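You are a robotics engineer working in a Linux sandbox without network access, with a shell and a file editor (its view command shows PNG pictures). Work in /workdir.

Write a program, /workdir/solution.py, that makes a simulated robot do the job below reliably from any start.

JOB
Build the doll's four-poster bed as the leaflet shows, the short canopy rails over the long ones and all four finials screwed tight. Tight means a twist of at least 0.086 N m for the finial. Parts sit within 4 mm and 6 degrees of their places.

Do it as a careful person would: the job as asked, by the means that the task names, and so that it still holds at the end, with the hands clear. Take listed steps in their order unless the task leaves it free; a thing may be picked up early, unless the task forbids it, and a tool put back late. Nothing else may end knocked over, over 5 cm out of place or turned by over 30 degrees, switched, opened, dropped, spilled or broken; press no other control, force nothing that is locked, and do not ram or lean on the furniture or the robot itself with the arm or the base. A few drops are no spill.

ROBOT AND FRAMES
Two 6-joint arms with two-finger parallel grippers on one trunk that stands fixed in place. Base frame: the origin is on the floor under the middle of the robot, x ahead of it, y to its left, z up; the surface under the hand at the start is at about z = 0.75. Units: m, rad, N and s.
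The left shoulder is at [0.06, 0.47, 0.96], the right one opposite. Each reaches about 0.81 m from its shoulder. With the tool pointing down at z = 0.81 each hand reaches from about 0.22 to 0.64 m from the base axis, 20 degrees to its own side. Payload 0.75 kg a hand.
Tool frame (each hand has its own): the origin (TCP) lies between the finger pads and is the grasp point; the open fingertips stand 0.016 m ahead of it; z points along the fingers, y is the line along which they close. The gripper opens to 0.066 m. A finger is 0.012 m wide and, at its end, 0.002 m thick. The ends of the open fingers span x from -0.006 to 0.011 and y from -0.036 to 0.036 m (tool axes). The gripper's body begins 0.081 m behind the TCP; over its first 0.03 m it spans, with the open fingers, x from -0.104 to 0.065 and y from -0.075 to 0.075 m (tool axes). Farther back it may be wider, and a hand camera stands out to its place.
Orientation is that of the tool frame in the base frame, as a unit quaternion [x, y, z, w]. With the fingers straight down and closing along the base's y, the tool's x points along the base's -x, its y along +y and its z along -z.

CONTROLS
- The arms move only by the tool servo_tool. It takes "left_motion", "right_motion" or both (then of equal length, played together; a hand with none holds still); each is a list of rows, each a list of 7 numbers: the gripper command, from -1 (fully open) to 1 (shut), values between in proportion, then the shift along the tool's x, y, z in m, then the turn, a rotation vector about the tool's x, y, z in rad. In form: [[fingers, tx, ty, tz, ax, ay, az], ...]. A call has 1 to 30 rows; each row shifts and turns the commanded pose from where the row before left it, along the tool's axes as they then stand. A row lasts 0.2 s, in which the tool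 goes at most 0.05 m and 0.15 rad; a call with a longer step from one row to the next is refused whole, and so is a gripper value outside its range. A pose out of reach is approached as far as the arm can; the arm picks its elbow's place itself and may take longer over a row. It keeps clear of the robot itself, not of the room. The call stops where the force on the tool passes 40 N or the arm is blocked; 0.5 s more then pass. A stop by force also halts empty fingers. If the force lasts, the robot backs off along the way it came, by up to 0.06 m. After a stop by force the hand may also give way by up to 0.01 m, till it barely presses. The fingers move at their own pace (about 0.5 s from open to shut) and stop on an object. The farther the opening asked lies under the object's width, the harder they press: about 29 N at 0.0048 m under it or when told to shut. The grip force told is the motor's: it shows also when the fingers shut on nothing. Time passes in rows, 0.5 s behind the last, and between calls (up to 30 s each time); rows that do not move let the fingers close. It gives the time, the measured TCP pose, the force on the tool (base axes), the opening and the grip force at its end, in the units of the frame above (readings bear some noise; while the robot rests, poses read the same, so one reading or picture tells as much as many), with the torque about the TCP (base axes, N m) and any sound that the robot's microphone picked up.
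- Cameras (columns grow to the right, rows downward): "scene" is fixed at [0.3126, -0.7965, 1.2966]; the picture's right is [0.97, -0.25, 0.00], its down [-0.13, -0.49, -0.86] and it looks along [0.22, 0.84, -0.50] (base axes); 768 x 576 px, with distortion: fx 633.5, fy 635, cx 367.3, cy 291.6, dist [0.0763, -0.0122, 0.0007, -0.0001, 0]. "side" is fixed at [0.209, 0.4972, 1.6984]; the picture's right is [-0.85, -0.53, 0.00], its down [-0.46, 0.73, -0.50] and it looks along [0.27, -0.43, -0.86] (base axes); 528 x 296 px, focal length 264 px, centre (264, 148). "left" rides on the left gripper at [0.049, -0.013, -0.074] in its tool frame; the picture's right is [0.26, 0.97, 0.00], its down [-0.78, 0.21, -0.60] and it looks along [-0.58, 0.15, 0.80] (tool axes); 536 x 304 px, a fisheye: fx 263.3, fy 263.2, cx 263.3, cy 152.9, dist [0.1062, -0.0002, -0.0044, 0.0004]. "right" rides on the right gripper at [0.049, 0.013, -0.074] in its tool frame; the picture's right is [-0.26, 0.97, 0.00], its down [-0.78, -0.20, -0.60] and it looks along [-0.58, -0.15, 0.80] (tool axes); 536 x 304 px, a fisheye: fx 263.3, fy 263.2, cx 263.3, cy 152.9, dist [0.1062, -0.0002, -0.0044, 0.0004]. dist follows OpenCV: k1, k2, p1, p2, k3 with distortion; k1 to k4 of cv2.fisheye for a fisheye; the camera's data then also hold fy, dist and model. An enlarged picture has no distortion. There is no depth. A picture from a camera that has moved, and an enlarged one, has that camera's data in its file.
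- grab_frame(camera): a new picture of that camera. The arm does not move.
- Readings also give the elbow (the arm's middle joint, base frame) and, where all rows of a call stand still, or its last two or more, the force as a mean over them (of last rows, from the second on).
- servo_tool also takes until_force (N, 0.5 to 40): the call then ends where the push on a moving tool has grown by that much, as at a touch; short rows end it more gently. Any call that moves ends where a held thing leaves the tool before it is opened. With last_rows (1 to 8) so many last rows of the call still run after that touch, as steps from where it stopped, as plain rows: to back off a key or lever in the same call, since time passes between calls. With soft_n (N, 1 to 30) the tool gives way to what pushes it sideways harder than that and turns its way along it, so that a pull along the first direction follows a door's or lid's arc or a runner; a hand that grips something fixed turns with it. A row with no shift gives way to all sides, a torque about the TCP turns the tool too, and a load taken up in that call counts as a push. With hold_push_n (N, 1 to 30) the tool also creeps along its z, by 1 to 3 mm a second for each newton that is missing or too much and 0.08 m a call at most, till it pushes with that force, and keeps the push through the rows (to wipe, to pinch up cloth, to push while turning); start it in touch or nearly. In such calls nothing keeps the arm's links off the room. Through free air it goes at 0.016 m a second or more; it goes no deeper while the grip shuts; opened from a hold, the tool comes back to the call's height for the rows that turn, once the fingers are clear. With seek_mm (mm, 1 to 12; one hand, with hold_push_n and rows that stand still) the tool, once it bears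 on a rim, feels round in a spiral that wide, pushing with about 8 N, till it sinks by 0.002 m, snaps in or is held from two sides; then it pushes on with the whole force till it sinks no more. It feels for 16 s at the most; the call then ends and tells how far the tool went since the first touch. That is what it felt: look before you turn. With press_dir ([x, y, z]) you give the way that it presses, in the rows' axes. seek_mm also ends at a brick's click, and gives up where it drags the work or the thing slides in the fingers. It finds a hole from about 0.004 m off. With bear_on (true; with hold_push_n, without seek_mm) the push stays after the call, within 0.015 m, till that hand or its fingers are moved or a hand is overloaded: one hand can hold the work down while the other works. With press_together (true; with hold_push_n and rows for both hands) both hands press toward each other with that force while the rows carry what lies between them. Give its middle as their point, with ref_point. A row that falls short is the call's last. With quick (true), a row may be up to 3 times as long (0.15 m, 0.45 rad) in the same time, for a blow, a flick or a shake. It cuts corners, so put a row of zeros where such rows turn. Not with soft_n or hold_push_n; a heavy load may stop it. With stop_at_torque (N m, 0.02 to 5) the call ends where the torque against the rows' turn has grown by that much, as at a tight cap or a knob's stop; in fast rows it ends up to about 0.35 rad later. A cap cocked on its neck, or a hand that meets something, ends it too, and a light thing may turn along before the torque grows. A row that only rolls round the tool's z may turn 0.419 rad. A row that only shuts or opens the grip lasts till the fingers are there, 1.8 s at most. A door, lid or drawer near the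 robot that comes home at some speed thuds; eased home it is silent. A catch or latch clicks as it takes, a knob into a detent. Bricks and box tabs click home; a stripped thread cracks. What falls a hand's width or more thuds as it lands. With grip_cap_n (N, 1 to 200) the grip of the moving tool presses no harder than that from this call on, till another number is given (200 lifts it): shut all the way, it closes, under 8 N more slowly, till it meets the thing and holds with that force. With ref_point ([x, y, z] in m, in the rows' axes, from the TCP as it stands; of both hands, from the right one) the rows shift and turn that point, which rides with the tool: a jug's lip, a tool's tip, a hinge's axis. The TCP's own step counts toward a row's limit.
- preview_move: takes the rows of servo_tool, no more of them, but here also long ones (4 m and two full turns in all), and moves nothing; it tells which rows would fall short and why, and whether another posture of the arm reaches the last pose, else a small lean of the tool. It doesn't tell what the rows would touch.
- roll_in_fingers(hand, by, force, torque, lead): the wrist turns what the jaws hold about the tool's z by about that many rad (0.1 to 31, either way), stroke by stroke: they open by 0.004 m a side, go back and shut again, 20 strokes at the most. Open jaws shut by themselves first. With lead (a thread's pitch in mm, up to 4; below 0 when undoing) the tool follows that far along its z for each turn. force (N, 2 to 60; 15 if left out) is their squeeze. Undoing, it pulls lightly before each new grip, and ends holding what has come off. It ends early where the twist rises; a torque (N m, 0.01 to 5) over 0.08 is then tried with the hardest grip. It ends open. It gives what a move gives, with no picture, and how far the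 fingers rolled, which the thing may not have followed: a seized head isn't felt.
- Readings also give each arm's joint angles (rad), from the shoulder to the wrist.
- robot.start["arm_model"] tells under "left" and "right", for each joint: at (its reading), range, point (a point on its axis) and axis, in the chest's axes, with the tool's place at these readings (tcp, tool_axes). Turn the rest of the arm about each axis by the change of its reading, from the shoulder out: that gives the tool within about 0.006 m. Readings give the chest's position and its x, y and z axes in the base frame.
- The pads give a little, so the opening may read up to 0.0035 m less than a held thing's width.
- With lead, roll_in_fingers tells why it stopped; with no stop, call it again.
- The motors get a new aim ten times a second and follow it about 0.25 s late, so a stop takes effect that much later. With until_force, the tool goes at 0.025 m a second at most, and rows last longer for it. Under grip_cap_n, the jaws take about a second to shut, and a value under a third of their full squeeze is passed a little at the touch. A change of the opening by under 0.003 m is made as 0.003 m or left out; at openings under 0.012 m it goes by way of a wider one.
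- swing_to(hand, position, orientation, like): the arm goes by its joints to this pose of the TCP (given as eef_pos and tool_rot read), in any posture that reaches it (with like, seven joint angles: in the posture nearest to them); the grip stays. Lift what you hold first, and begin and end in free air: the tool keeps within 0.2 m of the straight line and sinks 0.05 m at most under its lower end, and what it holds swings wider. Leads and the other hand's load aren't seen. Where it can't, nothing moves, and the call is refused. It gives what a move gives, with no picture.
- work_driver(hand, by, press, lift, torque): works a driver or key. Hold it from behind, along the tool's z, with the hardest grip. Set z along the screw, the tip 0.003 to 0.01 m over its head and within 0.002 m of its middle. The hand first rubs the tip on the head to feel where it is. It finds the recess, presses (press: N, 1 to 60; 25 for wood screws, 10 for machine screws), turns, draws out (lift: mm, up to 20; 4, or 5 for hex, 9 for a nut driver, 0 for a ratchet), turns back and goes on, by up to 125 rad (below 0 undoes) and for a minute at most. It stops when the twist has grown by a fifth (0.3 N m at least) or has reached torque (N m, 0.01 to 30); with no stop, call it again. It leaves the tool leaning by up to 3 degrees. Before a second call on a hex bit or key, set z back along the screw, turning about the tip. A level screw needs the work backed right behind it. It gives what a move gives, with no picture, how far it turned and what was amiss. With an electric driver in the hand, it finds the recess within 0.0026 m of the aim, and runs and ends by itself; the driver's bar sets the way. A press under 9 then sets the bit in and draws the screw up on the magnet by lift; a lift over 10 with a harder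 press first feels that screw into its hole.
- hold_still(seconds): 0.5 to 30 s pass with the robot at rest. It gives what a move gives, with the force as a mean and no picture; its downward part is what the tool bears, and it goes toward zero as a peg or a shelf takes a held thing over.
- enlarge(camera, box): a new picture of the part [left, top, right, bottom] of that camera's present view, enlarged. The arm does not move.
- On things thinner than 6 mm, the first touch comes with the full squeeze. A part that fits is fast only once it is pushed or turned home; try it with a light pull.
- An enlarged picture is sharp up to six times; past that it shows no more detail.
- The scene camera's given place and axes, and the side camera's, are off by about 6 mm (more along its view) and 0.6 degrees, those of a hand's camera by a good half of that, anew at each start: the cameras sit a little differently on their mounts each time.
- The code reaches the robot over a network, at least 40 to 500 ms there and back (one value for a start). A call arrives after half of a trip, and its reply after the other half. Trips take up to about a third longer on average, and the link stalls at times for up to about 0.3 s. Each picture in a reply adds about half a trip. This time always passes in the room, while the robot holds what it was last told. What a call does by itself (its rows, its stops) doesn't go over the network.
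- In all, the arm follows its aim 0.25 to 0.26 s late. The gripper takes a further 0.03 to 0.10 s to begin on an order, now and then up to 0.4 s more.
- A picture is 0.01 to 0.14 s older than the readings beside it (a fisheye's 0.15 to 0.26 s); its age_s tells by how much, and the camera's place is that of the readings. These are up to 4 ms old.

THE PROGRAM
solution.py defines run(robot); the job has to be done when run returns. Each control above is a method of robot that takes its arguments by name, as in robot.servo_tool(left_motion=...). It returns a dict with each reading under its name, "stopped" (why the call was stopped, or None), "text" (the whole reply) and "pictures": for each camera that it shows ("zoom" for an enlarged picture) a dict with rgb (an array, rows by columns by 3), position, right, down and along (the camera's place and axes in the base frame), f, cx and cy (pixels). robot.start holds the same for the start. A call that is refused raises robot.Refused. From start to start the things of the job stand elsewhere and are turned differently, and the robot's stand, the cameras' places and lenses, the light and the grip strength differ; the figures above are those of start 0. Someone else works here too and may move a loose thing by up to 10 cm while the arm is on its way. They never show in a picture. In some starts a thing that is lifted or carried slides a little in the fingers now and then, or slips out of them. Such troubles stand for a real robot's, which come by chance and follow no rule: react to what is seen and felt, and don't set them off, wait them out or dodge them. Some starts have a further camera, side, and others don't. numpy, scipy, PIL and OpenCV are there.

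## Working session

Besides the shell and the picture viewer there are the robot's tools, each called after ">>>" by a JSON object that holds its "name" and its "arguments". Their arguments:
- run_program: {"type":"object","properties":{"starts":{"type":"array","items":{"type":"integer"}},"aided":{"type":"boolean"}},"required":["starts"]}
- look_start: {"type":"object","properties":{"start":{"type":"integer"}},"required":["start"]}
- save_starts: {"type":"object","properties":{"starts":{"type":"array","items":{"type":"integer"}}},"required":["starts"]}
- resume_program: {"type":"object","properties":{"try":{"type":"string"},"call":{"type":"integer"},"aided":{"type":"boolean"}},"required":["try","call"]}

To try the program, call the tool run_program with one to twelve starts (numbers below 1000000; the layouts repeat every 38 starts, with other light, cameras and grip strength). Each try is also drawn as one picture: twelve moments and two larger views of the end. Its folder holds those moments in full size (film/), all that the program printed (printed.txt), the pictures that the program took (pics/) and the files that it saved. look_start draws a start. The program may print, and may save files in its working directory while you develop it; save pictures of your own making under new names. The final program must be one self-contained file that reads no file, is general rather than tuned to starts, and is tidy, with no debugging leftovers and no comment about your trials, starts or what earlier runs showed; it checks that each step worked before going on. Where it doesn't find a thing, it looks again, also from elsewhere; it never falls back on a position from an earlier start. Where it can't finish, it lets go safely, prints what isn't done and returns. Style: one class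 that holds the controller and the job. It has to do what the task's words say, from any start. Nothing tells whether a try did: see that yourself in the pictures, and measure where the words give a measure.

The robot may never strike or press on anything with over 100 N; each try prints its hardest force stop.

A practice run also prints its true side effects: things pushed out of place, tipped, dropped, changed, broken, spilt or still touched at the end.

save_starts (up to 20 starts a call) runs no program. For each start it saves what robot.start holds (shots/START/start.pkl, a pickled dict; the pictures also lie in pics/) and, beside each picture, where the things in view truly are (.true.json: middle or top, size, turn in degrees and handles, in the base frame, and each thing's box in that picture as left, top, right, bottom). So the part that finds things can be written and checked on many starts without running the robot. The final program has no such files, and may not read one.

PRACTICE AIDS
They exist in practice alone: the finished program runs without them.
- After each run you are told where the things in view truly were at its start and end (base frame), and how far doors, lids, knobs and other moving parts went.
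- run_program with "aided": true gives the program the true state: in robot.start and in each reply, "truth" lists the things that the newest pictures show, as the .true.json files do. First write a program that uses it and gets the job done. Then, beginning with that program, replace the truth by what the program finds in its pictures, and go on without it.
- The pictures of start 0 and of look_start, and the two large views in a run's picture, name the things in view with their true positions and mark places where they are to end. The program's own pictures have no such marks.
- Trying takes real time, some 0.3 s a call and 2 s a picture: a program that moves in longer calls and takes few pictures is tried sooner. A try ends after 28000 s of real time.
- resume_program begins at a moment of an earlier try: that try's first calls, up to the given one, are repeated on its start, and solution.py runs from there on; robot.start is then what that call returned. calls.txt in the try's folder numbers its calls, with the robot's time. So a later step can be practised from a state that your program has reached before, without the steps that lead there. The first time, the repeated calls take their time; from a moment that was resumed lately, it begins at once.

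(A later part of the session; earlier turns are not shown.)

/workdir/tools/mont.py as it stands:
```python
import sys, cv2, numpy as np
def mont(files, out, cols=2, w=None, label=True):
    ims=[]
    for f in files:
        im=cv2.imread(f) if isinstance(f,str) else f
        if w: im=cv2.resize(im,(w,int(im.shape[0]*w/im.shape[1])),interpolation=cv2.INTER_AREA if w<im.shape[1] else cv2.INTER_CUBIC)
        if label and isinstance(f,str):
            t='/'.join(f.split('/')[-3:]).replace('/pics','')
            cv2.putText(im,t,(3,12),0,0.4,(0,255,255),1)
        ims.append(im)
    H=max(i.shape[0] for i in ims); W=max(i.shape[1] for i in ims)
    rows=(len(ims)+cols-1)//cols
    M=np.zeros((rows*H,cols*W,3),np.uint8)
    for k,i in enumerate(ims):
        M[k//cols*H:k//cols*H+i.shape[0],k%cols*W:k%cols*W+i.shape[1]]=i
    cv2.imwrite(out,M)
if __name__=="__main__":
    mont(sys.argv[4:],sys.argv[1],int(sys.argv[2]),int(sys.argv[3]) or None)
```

View /workdir/tmp/a.png

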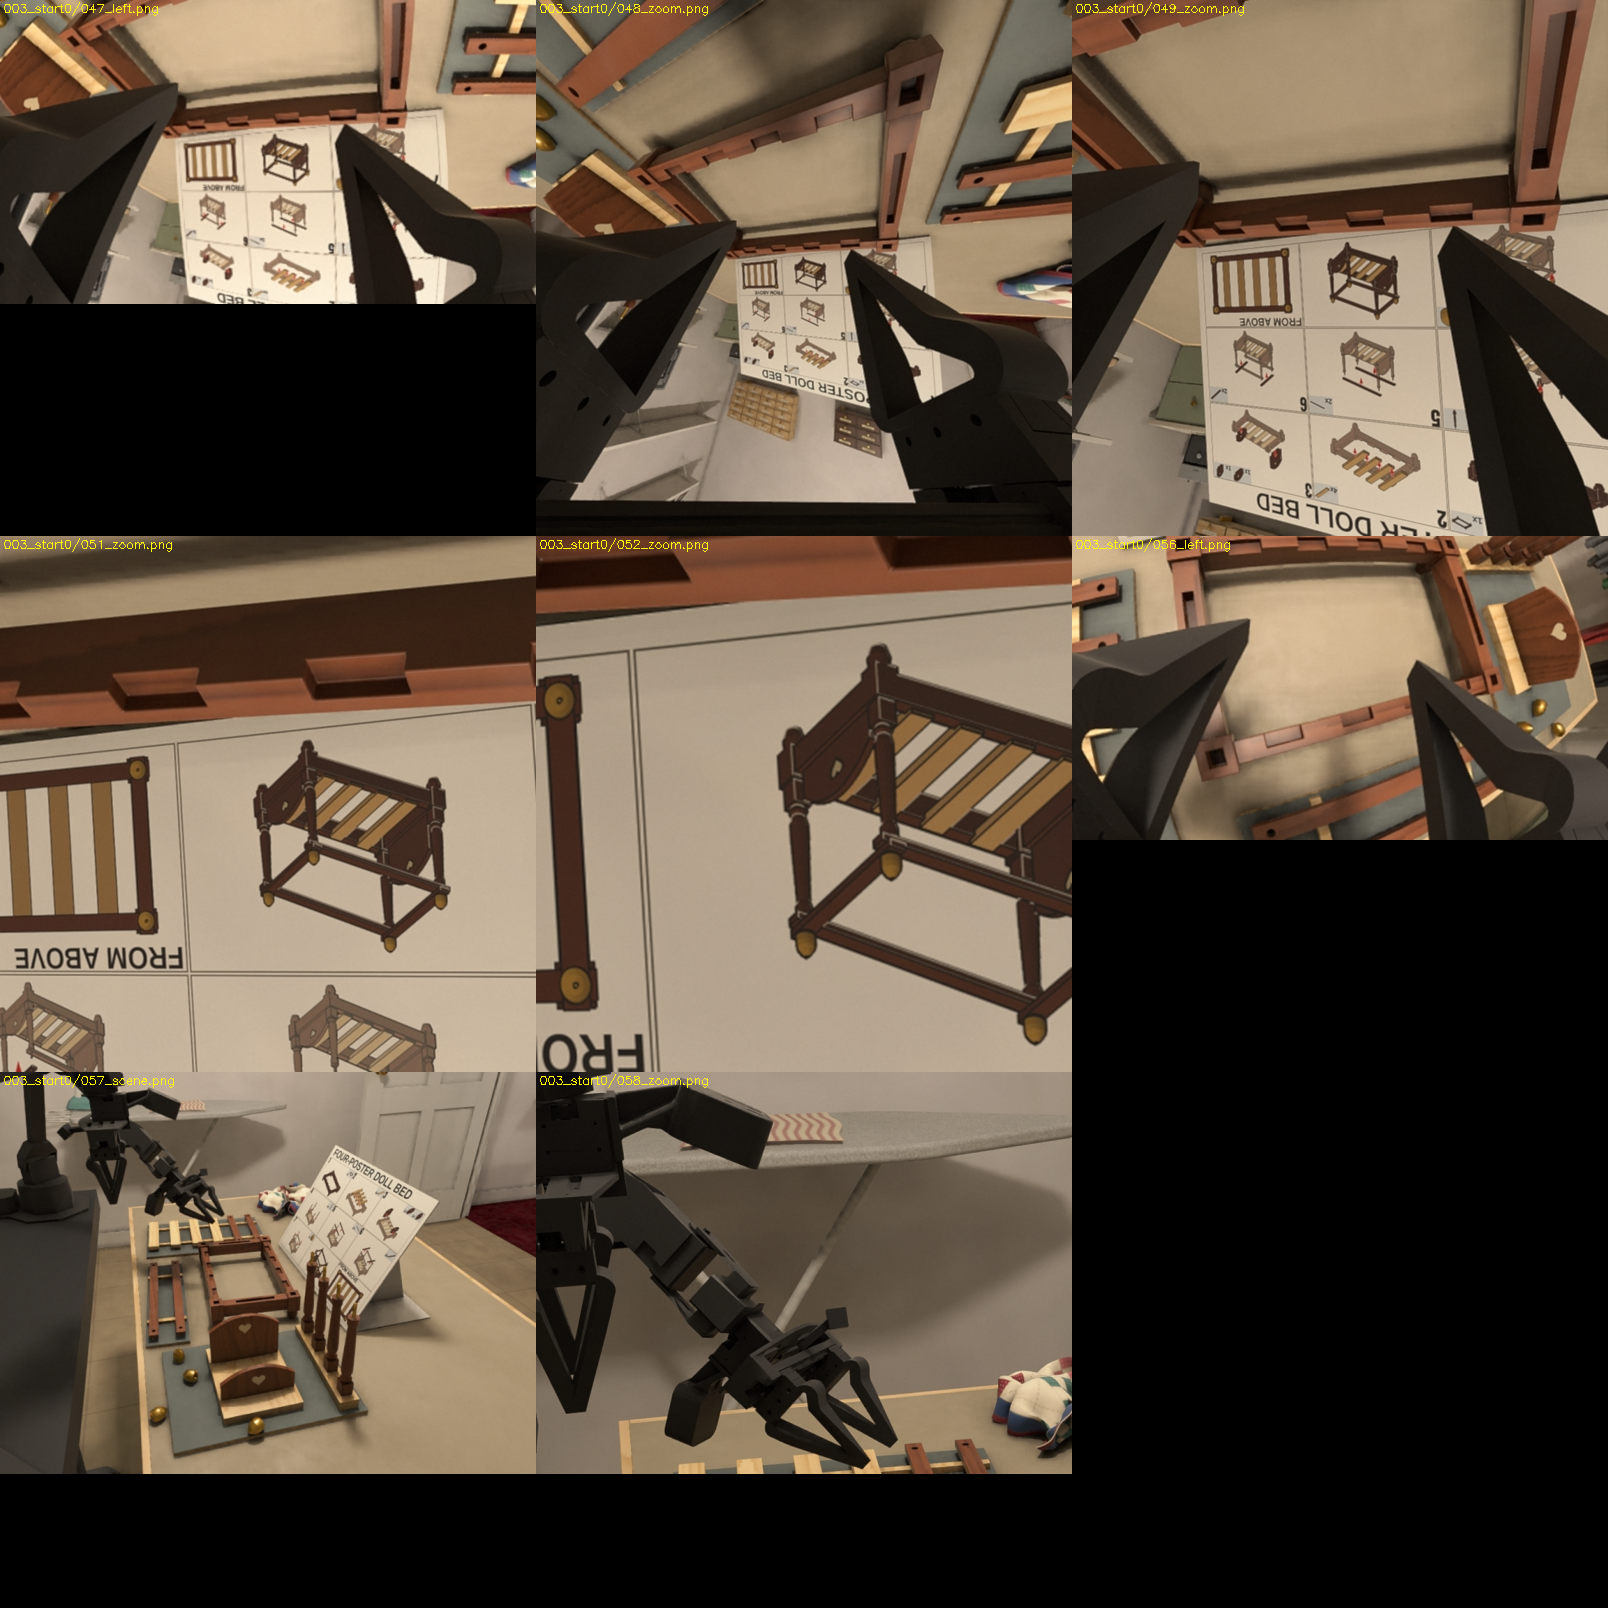

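```bash
cd /workdir && cat > tools/kin.py <<'EOF'
import numpy as np, time, pickle, os
from scipy.spatial.transform import Rotation as Rot
def pose(R,p):
    T=np.eye(4); T[:3,:3]=R; T[:3,3]=p; return T
def rv(v): return Rot.from_rotvec(v).as_matrix()
def lg(R): return Rot.from_matrix(R[:3,:3]).as_rotvec()
def inv(T):
    return pose(T[:3,:3].T,-T[:3,:3].T@T[:3,3])
def reading(r,h):
    return pose(Rot.from_quat(r[h+'_tool_rot']).as_matrix(),r[h+'_eef_pos'])
SG={'left':np.array([-1,1,1,-1,1,-1.]),'right':np.ones(6)}
SH={'left':np.array([0.06,0.47,0.96]),'right':np.array([0.06,-0.47,0.96])}
TOOL=pose(np.array([[0,0,1.],[0,1,0],[-1,0,0]]),[0.1998,0,0.0007])
def qread(r,h): return np.array(r[h+'_joint angles'])[[0,1,3,4,5,6]]*SG[h]
def fk(h,q):
    T=pose(rv([0,0,q[0]]),SH[h])@pose(rv([0,q[1],0]),[0,0,0])@pose(rv([0,q[2]-np.pi/2,0]),[0.05955,0,0.3])@pose(rv([q[3],0,0]),[0.3,0,0])@pose(rv([0,q[4],0]),[0,0,0])@pose(rv([q[5],0,0]),[0,0,0])
    return T@TOOL
def ik(h,T,flip=False):
    W=T@inv(TOOL); d=W[:3,3]-SH[h]
    q0=np.arctan2(d[1],d[0]); r=np.hypot(d[0],d[1]); L=np.hypot(r,d[2]); a=np.hypot(0.05955,0.3); b=0.3
    if L>a+b-0.004: return None
    el=np.arctan2(d[2],r); A=np.arccos((a*a+L*L-b*b)/(2*a*L)); B=np.arccos((b*b+L*L-a*a)/(2*b*L))
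    q1=np.pi/2-el-A-np.arctan2(0.05955,0.3); p=B-el; q2=p-q1+np.pi/2
    M=(rv([0,0,q0])@rv([0,p,0])).T@W[:3,:3]
    s=-1 if flip else 1
    q4=s*np.arccos(np.clip(M[0,0],-1,1)); q3=np.arctan2(s*M[1,0],-s*M[2,0]); q5=np.arctan2(s*M[0,1],s*M[0,2])
    return np.array([q0,q1,q2,q3,q4,q5])
def tool_R(az,tilt,roll=0):
    D=np.diag([-1.,1,-1])
    return rv([0,0,az])@rv([0,-tilt,0])@D@rv([0,0,roll])
def row(A,B,g):
    D=inv(A)@B
    return [g,*map(float,D[:3,3]),*map(float,lg(D))]
def jrows(h,qa,qb,g,v=0.03,w=0.1):
    P=[fk(h,qa+(qb-qa)*s) for s in np.linspace(0,1,21)]
    L=sum(max(np.linalg.norm(a[:3,3]-b[:3,3])/v,np.linalg.norm(lg(inv(a)@b))/w) for a,b in zip(P,P[1:]))
    n=max(1,int(np.ceil(L)))
    P=[fk(h,qa+(qb-qa)*s) for s in np.linspace(0,1,n+1)]
    return [row(a,b,g) for a,b in zip(P,P[1:])]
EOF
cat > tmp/t.py <<'EOF'
import sys; sys.path.insert(0,'tools')
from kin import *
np.set_printoptions(precision=4,suppress=True,linewidth=200)
for h in ('left','right'):
  C=[];E=[]
  for s in range(20):
    st=pickle.load(open(f'shots/{s}/start.pkl','rb'))
    m=st['arm_model'][h]; q=np.array(m['at'])[[0,1,3,4,5,6]]*SG[h]
    T=fk(h,q); M=pose(np.array(m['tool_axes']).T,np.array(m['tcp'])+[0,0,0.96]); D=inv(T)@M
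    p=st['pictures'][h]; Cm=pose(np.array([p['right'],p['down'],p['along']]).T,p['position'])
    X=inv(reading(st,h))@Cm
    C.append(np.r_[X[:3,3],lg(X)]);E.append(np.r_[D[:3,3],lg(D)])
  print(h,np.mean(E,0),np.std(E,0)); print(np.mean(C,0),np.std(C,0)); print(ik(h,T)-q, p['position'],p['right'])
EOF
python3 tmp/t.py
```

```text
left [ 0.0006  0.     -0.0001  0.     -0.0008 -0.0008] [0.     0.     0.     0.0001 0.0001 0.0001]
[ 0.0489 -0.0128 -0.0744 -0.5437 -0.4182  1.2645] [0.0004 0.0002 0.0004 0.0013 0.0013 0.0009]
[ 0.  0.  0. -0. -0.  0.] [0.2237 0.0873 1.153 ] [-0.2563  0.9666  0.0119]
right [ 0.0006  0.     -0.0001 -0.     -0.0008  0.0008] [0.     0.     0.     0.0001 0.0001 0.0001]
[ 0.0479  0.0134 -0.0738 -0.4478 -0.5825  1.759 ] [0.0002 0.0001 0.0002 0.0013 0.0014 0.001 ]
[ 0.  0. -0. -0.  0.  0.] [ 0.3117 -0.2008  1.1209] [ 0.255   0.9669 -0.0115]
```

```bash
cd /workdir && sed -i 's/\[0.1998,0,0.0007\]/[0.1997,0,0.0]/' tools/kin.py && cat tools/kin.py > solution.py; cat >> solution.py <<'EOF'
def campose(p): return pose(np.array([p['right'],p['down'],p['along']]).T,p['position'])
def run(robot):
    t0=time.time(); print('t0',t0,os.cpu_count(),os.getcwd())
    st=robot.start; log=[('start',st)]
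    cmd={h:ik(h,pose(tool_R(0,0),st[h+'_eef_pos'])) for h in ('left','right')}
    X={h:inv(reading(st,h))@campose(st['pictures'][h]) for h in cmd}
    rng=np.random.default_rng(int(st['left_eef_pos'][0]*1e4))
    def go(h,q,g=-1,tag='',**k):
        rows=jrows(h,cmd[h],q,g,**k)
        while rows:
            r=robot.servo_tool(**{h+'_motion':rows[:30]}); rows=rows[30:]
            if r['stopped']: print('STOP',r['stopped'])
        cmd[h]=q.copy()
        log.append(('move',h,tag,q.copy(),r))
        return r
    fr=[t for t in st['truth'] if t['name']=='doll bed frame'][0]; c=np.array(fr['centre'])+[0,0,0.02]
    park={h:ik(h,pose(tool_R(0,0),[0.3,s*0.47,1.08])) for h,s in(('left',1),('right',-1))}
    for h in cmd: go(h,park[h])
    for h in cmd:
        views=[]
        while len(views)<18:
            P=np.array([rng.uniform(0.25,0.6),c[1]+rng.uniform(-0.3,0.3),rng.uniform(1.0,1.12)])
            d=P-SH[h]
            T=pose(tool_R(np.arctan2(d[1],d[0])+rng.uniform(-1.2,1.2),rng.uniform(0,1.3),rng.uniform(-3,3)),P)
            q=ik(h,T)
            if q is None or q[4]<0.35 or q[4]>2 or abs(q[5])>2.9 or q[2]<0.5 or abs(q[3])>1.7: continue
            v=(inv(T@X[h])@np.r_[c,1])[:3]
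            if v[2]<0 or abs(v[0]/v[2])>0.4 or not -0.55<v[1]/v[2]<0.1 or v[2]>0.42: continue
            views.append((q,v))
        views.sort(key=lambda a:a[0][5])
        for k,(q,v) in enumerate(views):
            go(h,q,[-1,1,-1,0.3][k%4],'view')
            r=robot.hold_still(seconds=0.5)
            th=np.arctan2(np.hypot(*v[:2]),v[2]); u=np.array([263.3,152.9])+263.3*th*(1+0.1062*th*th)*v[:2]/np.hypot(*v[:2])
            w=105
            b=[u[0]-w,max(0,u[1]-10),u[0]+w,max(0,u[1]-10)+20]
            p=robot.enlarge(camera=h,box=[int(x) for x in b])
            log.append(('pic',h,b,r,p))
        s=1 if h=='left' else -1
        q=ik(h,pose(tool_R(-0.7*s,0.5),[0.45,0.15*s,1.02]))
        go(h,q,-1,'base')
        for sgn in [1]*8+[-1]*14+[1]*14:
            q=q+sgn*0.004*np.array([1,0.7,-1,1.5,1.5,1.5]); go(h,q,-1,'sweep')
        go(h,park[h])
    pickle.dump(log,open('log.pkl','wb'))
    print('real',time.time()-t0)
EOF
```

```text
(no output)
```

>>> {"name": "run_program", "arguments": {"starts": [0,1,5,9], "aided": true}}

```text
start 0: the program ran to its end; ended at 247 s after 187 calls; force stops 0; side effects: none; picture: runs/004_start0/film.png
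truly, at the start (base frame, m): doll bed frame middle [0.512, 0.051, 0.78], turned -94.0 degrees; bed slat middle [0.326, 0.361, 0.771], turned -94.0 degrees; bed slat middle [0.384, 0.357, 0.771], turned -94.0 degrees; bed slat middle [0.442, 0.353, 0.771], turned -94.0 degrees; bed slat middle [0.5, 0.349, 0.771], turned -94.0 degrees; doll bed headboard middle [0.45, -0.21, 0.811], turned -90.0 degrees; doll bed footboard middle [0.45, -0.3, 0.793], turned -90.0 degrees; bedpost middle [0.585, -0.171, 0.853], turned -90.0 degrees; bedpost middle [0.585, -0.227, 0.853], turned -90.0 degrees; bedpost middle [0.585, -0.283, 0.853], turned -90.0 degrees; bedpost middle [0.585, -0.339, 0.853], turned -90.0 degrees; long canopy rail middle [0.305, 0.044, 0.77], turned -94.0 degrees; short canopy rail middle [0.556, 0.345, 0.77], turned -94.0 degrees; long canopy rail middle [0.356, 0.04, 0.77], turned -94.0 degrees; short canopy rail middle [0.61, 0.341, 0.77], turned -94.0 degrees; finial middle [0.335, -0.171, 0.771], turned -90.0 degrees
truly, at the end (base frame, m): doll bed frame middle [0.512, 0.051, 0.78], turned -94.0 degrees; bed slat middle [0.326, 0.361, 0.771], turned -94.0 degrees; bed slat middle [0.384, 0.357, 0.771], turned -94.0 degrees; bed slat middle [0.442, 0.353, 0.771], turned -94.0 degrees; bed slat middle [0.5, 0.349, 0.771], turned -94.0 degrees; doll bed headboard middle [0.45, -0.21, 0.811], turned -90.0 degrees; doll bed footboard middle [0.45, -0.3, 0.793], turned -90.0 degrees; bedpost middle [0.585, -0.171, 0.853], turned -90.0 degrees; bedpost middle [0.585, -0.227, 0.853], turned -90.0 degrees; bedpost middle [0.585, -0.283, 0.853], turned -90.0 degrees; bedpost middle [0.585, -0.339, 0.853], turned -90.0 degrees; long canopy rail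 middle [0.305, 0.044, 0.77], turned -94.0 degrees; short canopy rail middle [0.556, 0.345, 0.77], turned -94.0 degrees; long canopy rail middle [0.356, 0.04, 0.77], turned -94.0 degrees; short canopy rail middle [0.61, 0.341, 0.77], turned -94.0 degrees; finial middle [0.335, -0.171, 0.771], turned -90.0 degrees
t0 1798952641.1623678 2 /workdir/runs/004_start0
real 183.83151268959045

start 1: the program ran to its end; ended at 240 s after 187 calls; force stops 0; side effects: none; picture: runs/004_start1/film.png
truly, at the start (base frame, m): doll bed frame middle [0.523, -0.042, 0.78], turned -94.0 degrees; bed slat middle [0.328, 0.24, 0.771], turned -88.0 degrees; bed slat middle [0.386, 0.242, 0.771], turned -88.0 degrees; bed slat middle [0.444, 0.245, 0.771], turned -88.0 degrees; bed slat middle [0.502, 0.247, 0.771], turned -88.0 degrees; doll bed headboard middle [0.45, -0.31, 0.811], turned -90.0 degrees; doll bed footboard middle [0.45, -0.4, 0.793], turned -90.0 degrees; bedpost middle [0.585, -0.271, 0.853], turned -90.0 degrees; bedpost middle [0.585, -0.327, 0.853], turned -90.0 degrees; bedpost middle [0.585, -0.383, 0.853], turned -90.0 degrees; bedpost middle [0.585, -0.439, 0.853], turned -90.0 degrees; long canopy rail middle [0.306, -0.05, 0.77], turned -90.0 degrees; short canopy rail middle [0.557, 0.249, 0.77], turned -88.0 degrees; long canopy rail middle [0.358, -0.05, 0.77], turned -90.0 degrees; short canopy rail middle [0.611, 0.252, 0.77], turned -88.0 degrees; finial middle [0.407, -0.194, 0.76], turned -104.0 degrees
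truly, at the end (base frame, m): doll bed frame middle [0.523, -0.042, 0.78], turned -94.0 degrees; bed slat middle [0.328, 0.24, 0.771], turned -88.0 degrees; bed slat middle [0.386, 0.242, 0.771], turned -88.0 degrees; bed slat middle [0.444, 0.245, 0.771], turned -88.0 degrees; bed slat middle [0.502, 0.247, 0.771], turned -88.0 degrees; doll bed headboard middle [0.45, -0.31, 0.811], turned -90.0 degrees; doll bed footboard middle [0.45, -0.4, 0.793], turned -90.0 degrees; bedpost middle [0.585, -0.271, 0.853], turned -90.0 degrees; bedpost middle [0.585, -0.327, 0.853], turned -90.0 degrees; bedpost middle [0.585, -0.383, 0.853], turned -90.0 degrees; bedpost middle [0.585, -0.439, 0.853], turned -90.0 degrees; long canopy rail middle [0.306, -0.05, 0.77], turned -90.0 degrees; short canopy rail middle [0.557, 0.249, 0.77], turned -88.0 degrees; long canopy rail middle [0.358, -0.05, 0.77], turned -90.0 degrees; short canopy rail middle [0.611, 0.252, 0.77], turned -88.0 degrees; finial middle [0.407, -0.194, 0.76], turned -104.0 degrees
t0 1798952641.1638312 2 /workdir/runs/004_start1
real 176.3854877948761

start 5: the program ran to its end; ended at 252 s after 187 calls; force stops 0; side effects: none; picture: runs/004_start5/film.png
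truly, at the start (base frame, m): doll bed frame middle [0.516, 0.106, 0.78], turned -84.0 degrees; bed slat middle [0.325, 0.406, 0.771], turned -93.0 degrees; bed slat middle [0.383, 0.403, 0.771], turned -93.0 degrees; bed slat middle [0.441, 0.4, 0.771], turned -93.0 degrees; bed slat middle [0.499, 0.397, 0.771], turned -93.0 degrees; doll bed headboard middle [0.45, -0.16, 0.811], turned -90.0 degrees; doll bed footboard middle [0.45, -0.25, 0.793], turned -90.0 degrees; bedpost middle [0.585, -0.121, 0.853], turned -90.0 degrees; bedpost middle [0.585, -0.177, 0.853], turned -90.0 degrees; bedpost middle [0.585, -0.233, 0.853], turned -90.0 degrees; bedpost middle [0.585, -0.289, 0.853], turned -90.0 degrees; long canopy rail middle [0.314, 0.094, 0.77], turned -89.0 degrees; short canopy rail middle [0.555, 0.394, 0.77], turned -93.0 degrees; long canopy rail middle [0.366, 0.094, 0.77], turned -89.0 degrees; short canopy rail middle [0.609, 0.391, 0.77], turned -93.0 degrees; finial middle [0.335, -0.121, 0.771], turned -90.0 degrees
truly, at the end (base frame, m): doll bed frame middle [0.516, 0.106, 0.78], turned -84.0 degrees; bed slat middle [0.325, 0.406, 0.771], turned -93.0 degrees; bed slat middle [0.383, 0.403, 0.771], turned -93.0 degrees; bed slat middle [0.441, 0.4, 0.771], turned -93.0 degrees; bed slat middle [0.499, 0.397, 0.771], turned -93.0 degrees; doll bed headboard middle [0.45, -0.16, 0.811], turned -90.0 degrees; doll bed footboard middle [0.45, -0.25, 0.793], turned -90.0 degrees; bedpost middle [0.585, -0.121, 0.853], turned -90.0 degrees; bedpost middle [0.585, -0.177, 0.853], turned -90.0 degrees; bedpost middle [0.585, -0.233, 0.853], turned -90.0 degrees; bedpost middle [0.585, -0.289, 0.853], turned -90.0 degrees; long canopy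 rail middle [0.314, 0.094, 0.77], turned -89.0 degrees; short canopy rail middle [0.555, 0.394, 0.77], turned -93.0 degrees; long canopy rail middle [0.366, 0.094, 0.77], turned -89.0 degrees; short canopy rail middle [0.609, 0.391, 0.77], turned -93.0 degrees; finial middle [0.335, -0.121, 0.771], turned -90.0 degrees
t0 1798952641.7296004 2 /workdir/runs/004_start5
real 190.28898739814758

start 9: the program ran to its end; ended at 286 s after 188 calls; force stops 0; side effects: none; picture: runs/004_start9/film.png
truly, at the start (base frame, m): doll bed frame middle [0.476, 0.005, 0.78], turned 81.0 degrees; bed slat middle [0.271, 0.295, 0.771], turned -90.0 degrees; bed slat middle [0.329, 0.295, 0.771], turned -90.0 degrees; bed slat middle [0.387, 0.295, 0.771], turned -90.0 degrees; bed slat middle [0.445, 0.295, 0.771], turned -90.0 degrees; doll bed headboard middle [0.406, -0.261, 0.811], turned -88.0 degrees; doll bed footboard middle [0.409, -0.351, 0.793], turned -88.0 degrees; bedpost middle [0.539, -0.218, 0.853], turned -88.0 degrees; bedpost middle [0.541, -0.274, 0.853], turned -88.0 degrees; bedpost middle [0.543, -0.33, 0.853], turned -88.0 degrees; bedpost middle [0.545, -0.386, 0.853], turned -88.0 degrees; long canopy rail middle [0.267, 0.0, 0.77], turned -90.0 degrees; short canopy rail middle [0.501, 0.295, 0.77], turned -90.0 degrees; long canopy rail middle [0.319, 0.0, 0.77], turned -90.0 degrees; short canopy rail middle [0.555, 0.295, 0.77], turned -90.0 degrees; finial middle [0.311, -0.17, 0.76], turned 83.0 degrees
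truly, at the end (base frame, m): doll bed frame middle [0.476, 0.005, 0.78], turned 81.0 degrees; bed slat middle [0.271, 0.295, 0.771], turned -90.0 degrees; bed slat middle [0.329, 0.295, 0.771], turned -90.0 degrees; bed slat middle [0.387, 0.295, 0.771], turned -90.0 degrees; bed slat middle [0.445, 0.295, 0.771], turned -90.0 degrees; doll bed headboard middle [0.406, -0.261, 0.811], turned -88.0 degrees; doll bed footboard middle [0.409, -0.351, 0.793], turned -88.0 degrees; bedpost middle [0.539, -0.218, 0.853], turned -88.0 degrees; bedpost middle [0.541, -0.274, 0.853], turned -88.0 degrees; bedpost middle [0.543, -0.33, 0.853], turned -88.0 degrees; bedpost middle [0.545, -0.386, 0.853], turned -88.0 degrees; long canopy rail middle [0.267, 0.0, 0.77], turned -90.0 degrees; short canopy rail middle [0.501, 0.295, 0.77], turned -90.0 degrees; long canopy rail middle [0.319, 0.0, 0.77], turned -90.0 degrees; short canopy rail middle [0.555, 0.295, 0.77], turned -90.0 degrees; finial middle [0.311, -0.17, 0.76], turned 83.0 degrees
t0 1798952641.6628797 2 /workdir/runs/004_start9
real 205.175710439682
```

```bash
cd /workdir; ls runs; cat runs/00[4-7]*/printed.txt; ls runs/004*; df -h /workdir
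```

```text
002_start0
003_start0
004_start0
004_start1
004_start5
004_start9
t0 1798952641.1623678 2 /workdir/runs/004_start0
real 183.83151268959045
t0 1798952641.1638312 2 /workdir/runs/004_start1
real 176.3854877948761
t0 1798952641.7296004 2 /workdir/runs/004_start5
real 190.28898739814758
t0 1798952641.6628797 2 /workdir/runs/004_start9
real 205.175710439682
runs/004_start0:
calls.txt
film
film.png
log.pkl
pics
printed.txt
solution.py

runs/004_start1:
calls.txt
film
film.png
log.pkl
pics
printed.txt
solution.py

runs/004_start5:
calls.txt
film
film.png
log.pkl
pics
printed.txt
solution.py

runs/004_start9:
calls.txt
film
film.png
log.pkl
pics
printed.txt
solution.py
Filesystem      Size  Used Avail Use% Mounted on
/dev/vda        252G  1.7G   80G   2% /
```

```bash
cd /workdir && cat > tools/plot.py <<'EOF'
import cv2, numpy as np
COL=[(200,0,0),(0,140,0),(0,0,220),(0,150,200),(180,0,180),(120,120,0),(80,80,80),(0,0,0),(255,120,120),(0,220,0),(120,120,255),(0,220,220)]
def panel(series,title='',W=420,H=280,lines=True):
    im=np.full((H,W,3),255,np.uint8)
    X=np.concatenate([np.asarray(s[0],float) for s in series]);Y=np.concatenate([np.asarray(s[1],float) for s in series])
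    x0,x1,y0,y1=X.min(),X.max()+1e-12,Y.min(),Y.max()+1e-12
    f=lambda x,y:(int(45+(x-x0)/(x1-x0)*(W-55)),int(H-20-(y-y0)/(y1-y0)*(H-40)))
    for k in range(5):
        y=y0+(y1-y0)*k/4; x=x0+(x1-x0)*k/4
        cv2.line(im,f(x0,y),f(x1,y),(230,230,230)); cv2.putText(im,'%.3g'%y,(0,f(x0,y)[1]+4),0,0.35,(0,0,0)); cv2.putText(im,'%.3g'%x,(f(x,y0)[0]-15,H-5),0,0.35,(0,0,0))
    if y0<0<y1: cv2.line(im,f(x0,0),f(x1,0),(150,150,150))
    for i,s in enumerate(series):
        P=[f(x,y) for x,y in zip(s[0],s[1])]
        for p in P: cv2.circle(im,p,2,COL[i%12],-1)
        if lines:
            for a,b in zip(P,P[1:]): cv2.line(im,a,b,COL[i%12],1,cv2.LINE_AA)
    cv2.putText(im,title,(50,12),0,0.45,(0,0,0))
    return im
def save(panels,out,cols=3):
    while len(panels)%cols: panels.append(np.full_like(panels[0],255))
    cv2.imwrite(out,np.vstack([np.hstack(panels[i:i+cols]) for i in range(0,len(panels),cols)]))
EOF
cat > tmp/t.py <<'EOF'
import sys; sys.path.insert(0,'tools')
from kin import *
from plot import *
S=[[] for j in range(6)]
for s in (0,1,5,9):
    log=pickle.load(open(f'runs/004_start{s}/log.pkl','rb'))
    for h in ('left','right'):
        L=[e for e in log if e[0]=='move' and e[1]==h and e[2] in('sweep','base')]
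        C=np.array([e[3] for e in L]); Q=np.array([qread(e[4],h) for e in L])
        for j in range(6): S[j].append(((C[:,j]-C[0,j])*1e3,(Q[:,j]-C[:,j])*1e3))
save([panel(S[j],'j%d q-cmd vs cmd mrad'%j) for j in range(6)],'tmp/a.png')
EOF
python3 tmp/t.py; python3 tools/mont.py tmp/b.png 6 268 runs/004_start0/pics/*zoom.png
```

```text
(no output)
```

View /workdir/tmp/a.png

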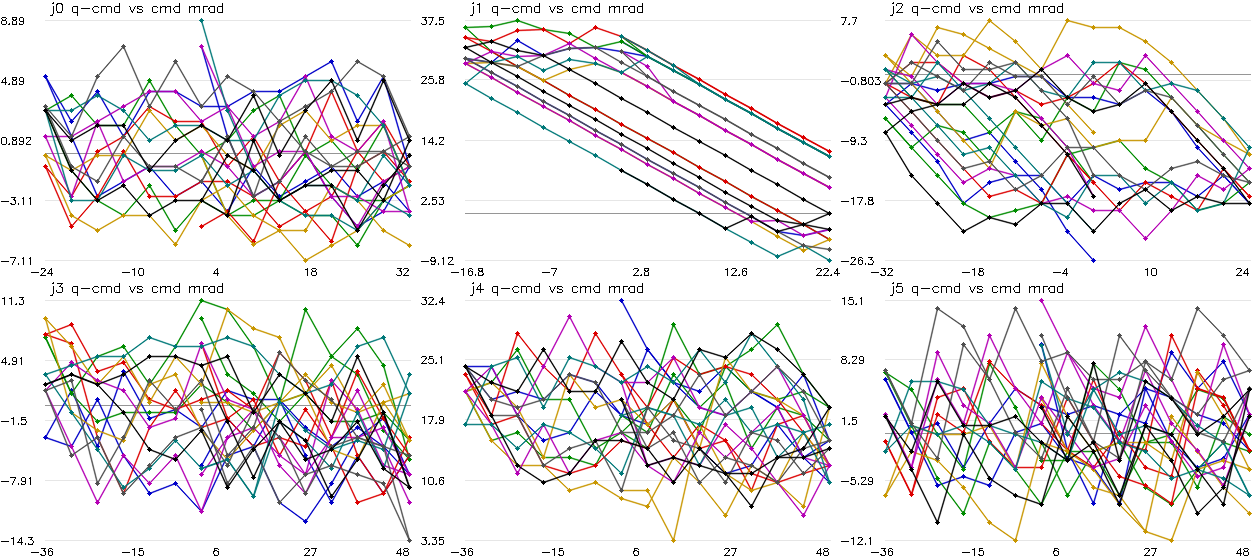

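View /workdir/tmp/b.png

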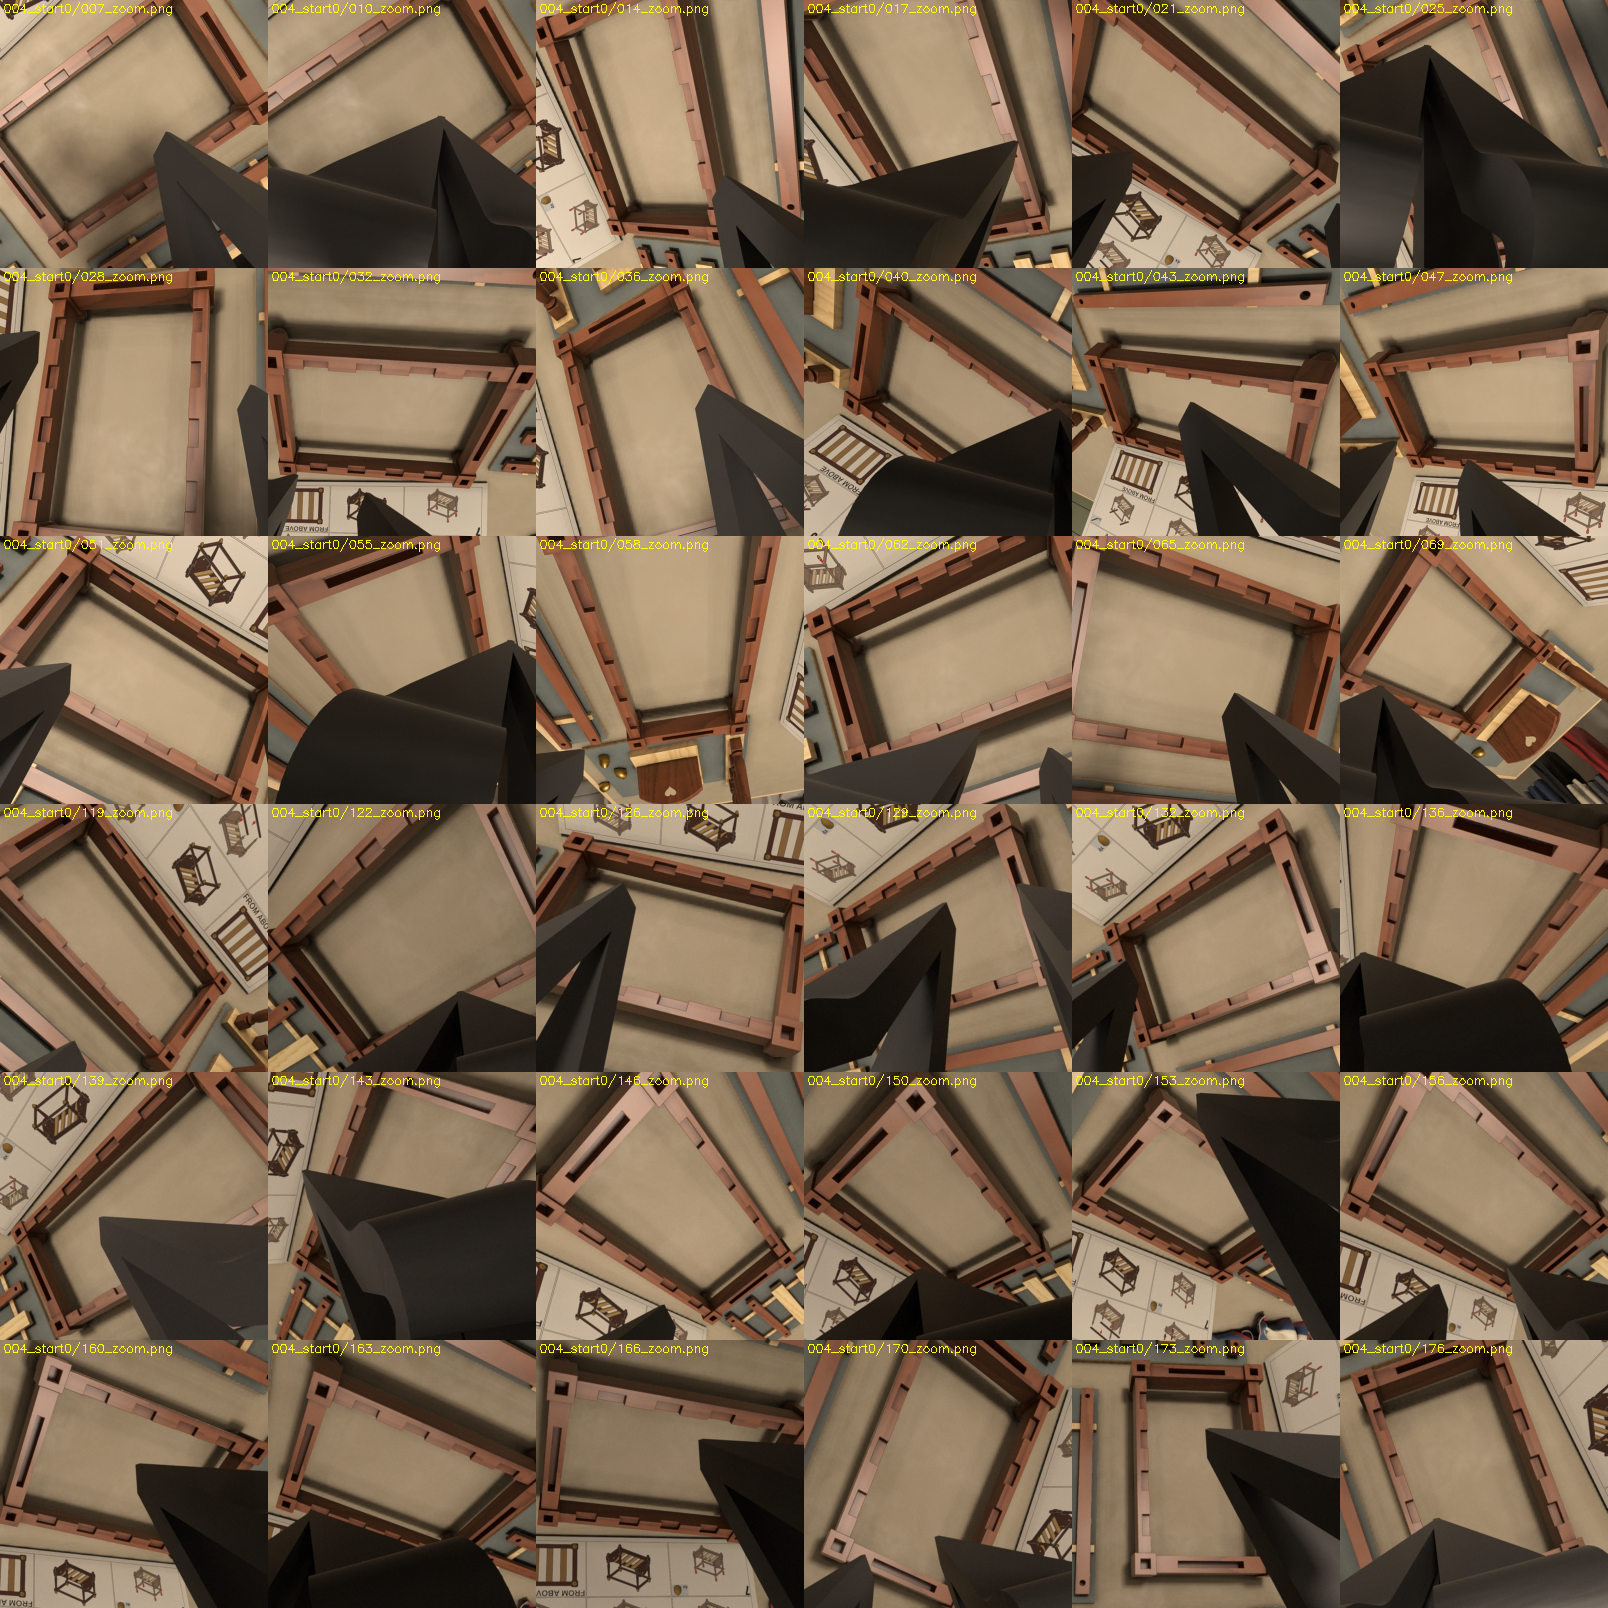

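```bash
cd /workdir && cat > tmp/t.py <<'EOF'
import sys; sys.path.insert(0,'tools')
from kin import *
from plot import *
S=[[] for j in range(12)]
for s,h in ((0,'left'),(1,'right'),(5,'left')):
        log=pickle.load(open(f'runs/004_start{s}/log.pkl','rb'))
        L=[e for e in log if e[0]=='move' and e[1]==h and e[2] in('sweep','base')]
        C=np.array([e[3] for e in L]); Q=np.array([ik(h,reading(e[4],h)) for e in L]); Q2=np.array([qread(e[4],h) for e in L])
        print((Q-Q2).std(0)*1e3,(Q-Q2).mean(0)*1e3)
        E=np.array([np.r_[reading(e[4],h)[:3,3]-fk(h,e[3])[:3,3], lg(reading(e[4],h)@inv(fk(h,e[3])))] for e in L])
        for j in range(6): S[j].append((np.arange(len(C)),(Q[:,j]-C[:,j])*1e3)); S[j+6].append((np.arange(len(C)),E[:,j]*1e3))
save([panel(S[j],'j%d q-cmd vs step mrad'%j if j<6 else 'cart %d'%(j-6)) for j in range(12)],'tmp/a.png')
EOF
python3 tmp/t.py
```

```text
[0.72666715 0.63994799 1.00347274 1.1042369  1.22873193 1.29115978] [-0.02215241 -0.06976335  0.62707486  0.13632342 -1.49610453 -1.00178918]
[0.69050336 0.78121937 1.20192011 1.39910141 1.22870401 1.72894605] [ 0.15847233  0.04730335  0.39479971 -0.0875257  -1.13012462  0.71208372]
[0.68109224 0.91742879 1.21941031 1.26935309 1.29791299 1.38603232] [-0.24867451  0.14706551  0.74092433  0.23828384 -1.42840215 -0.8608527 ]
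```

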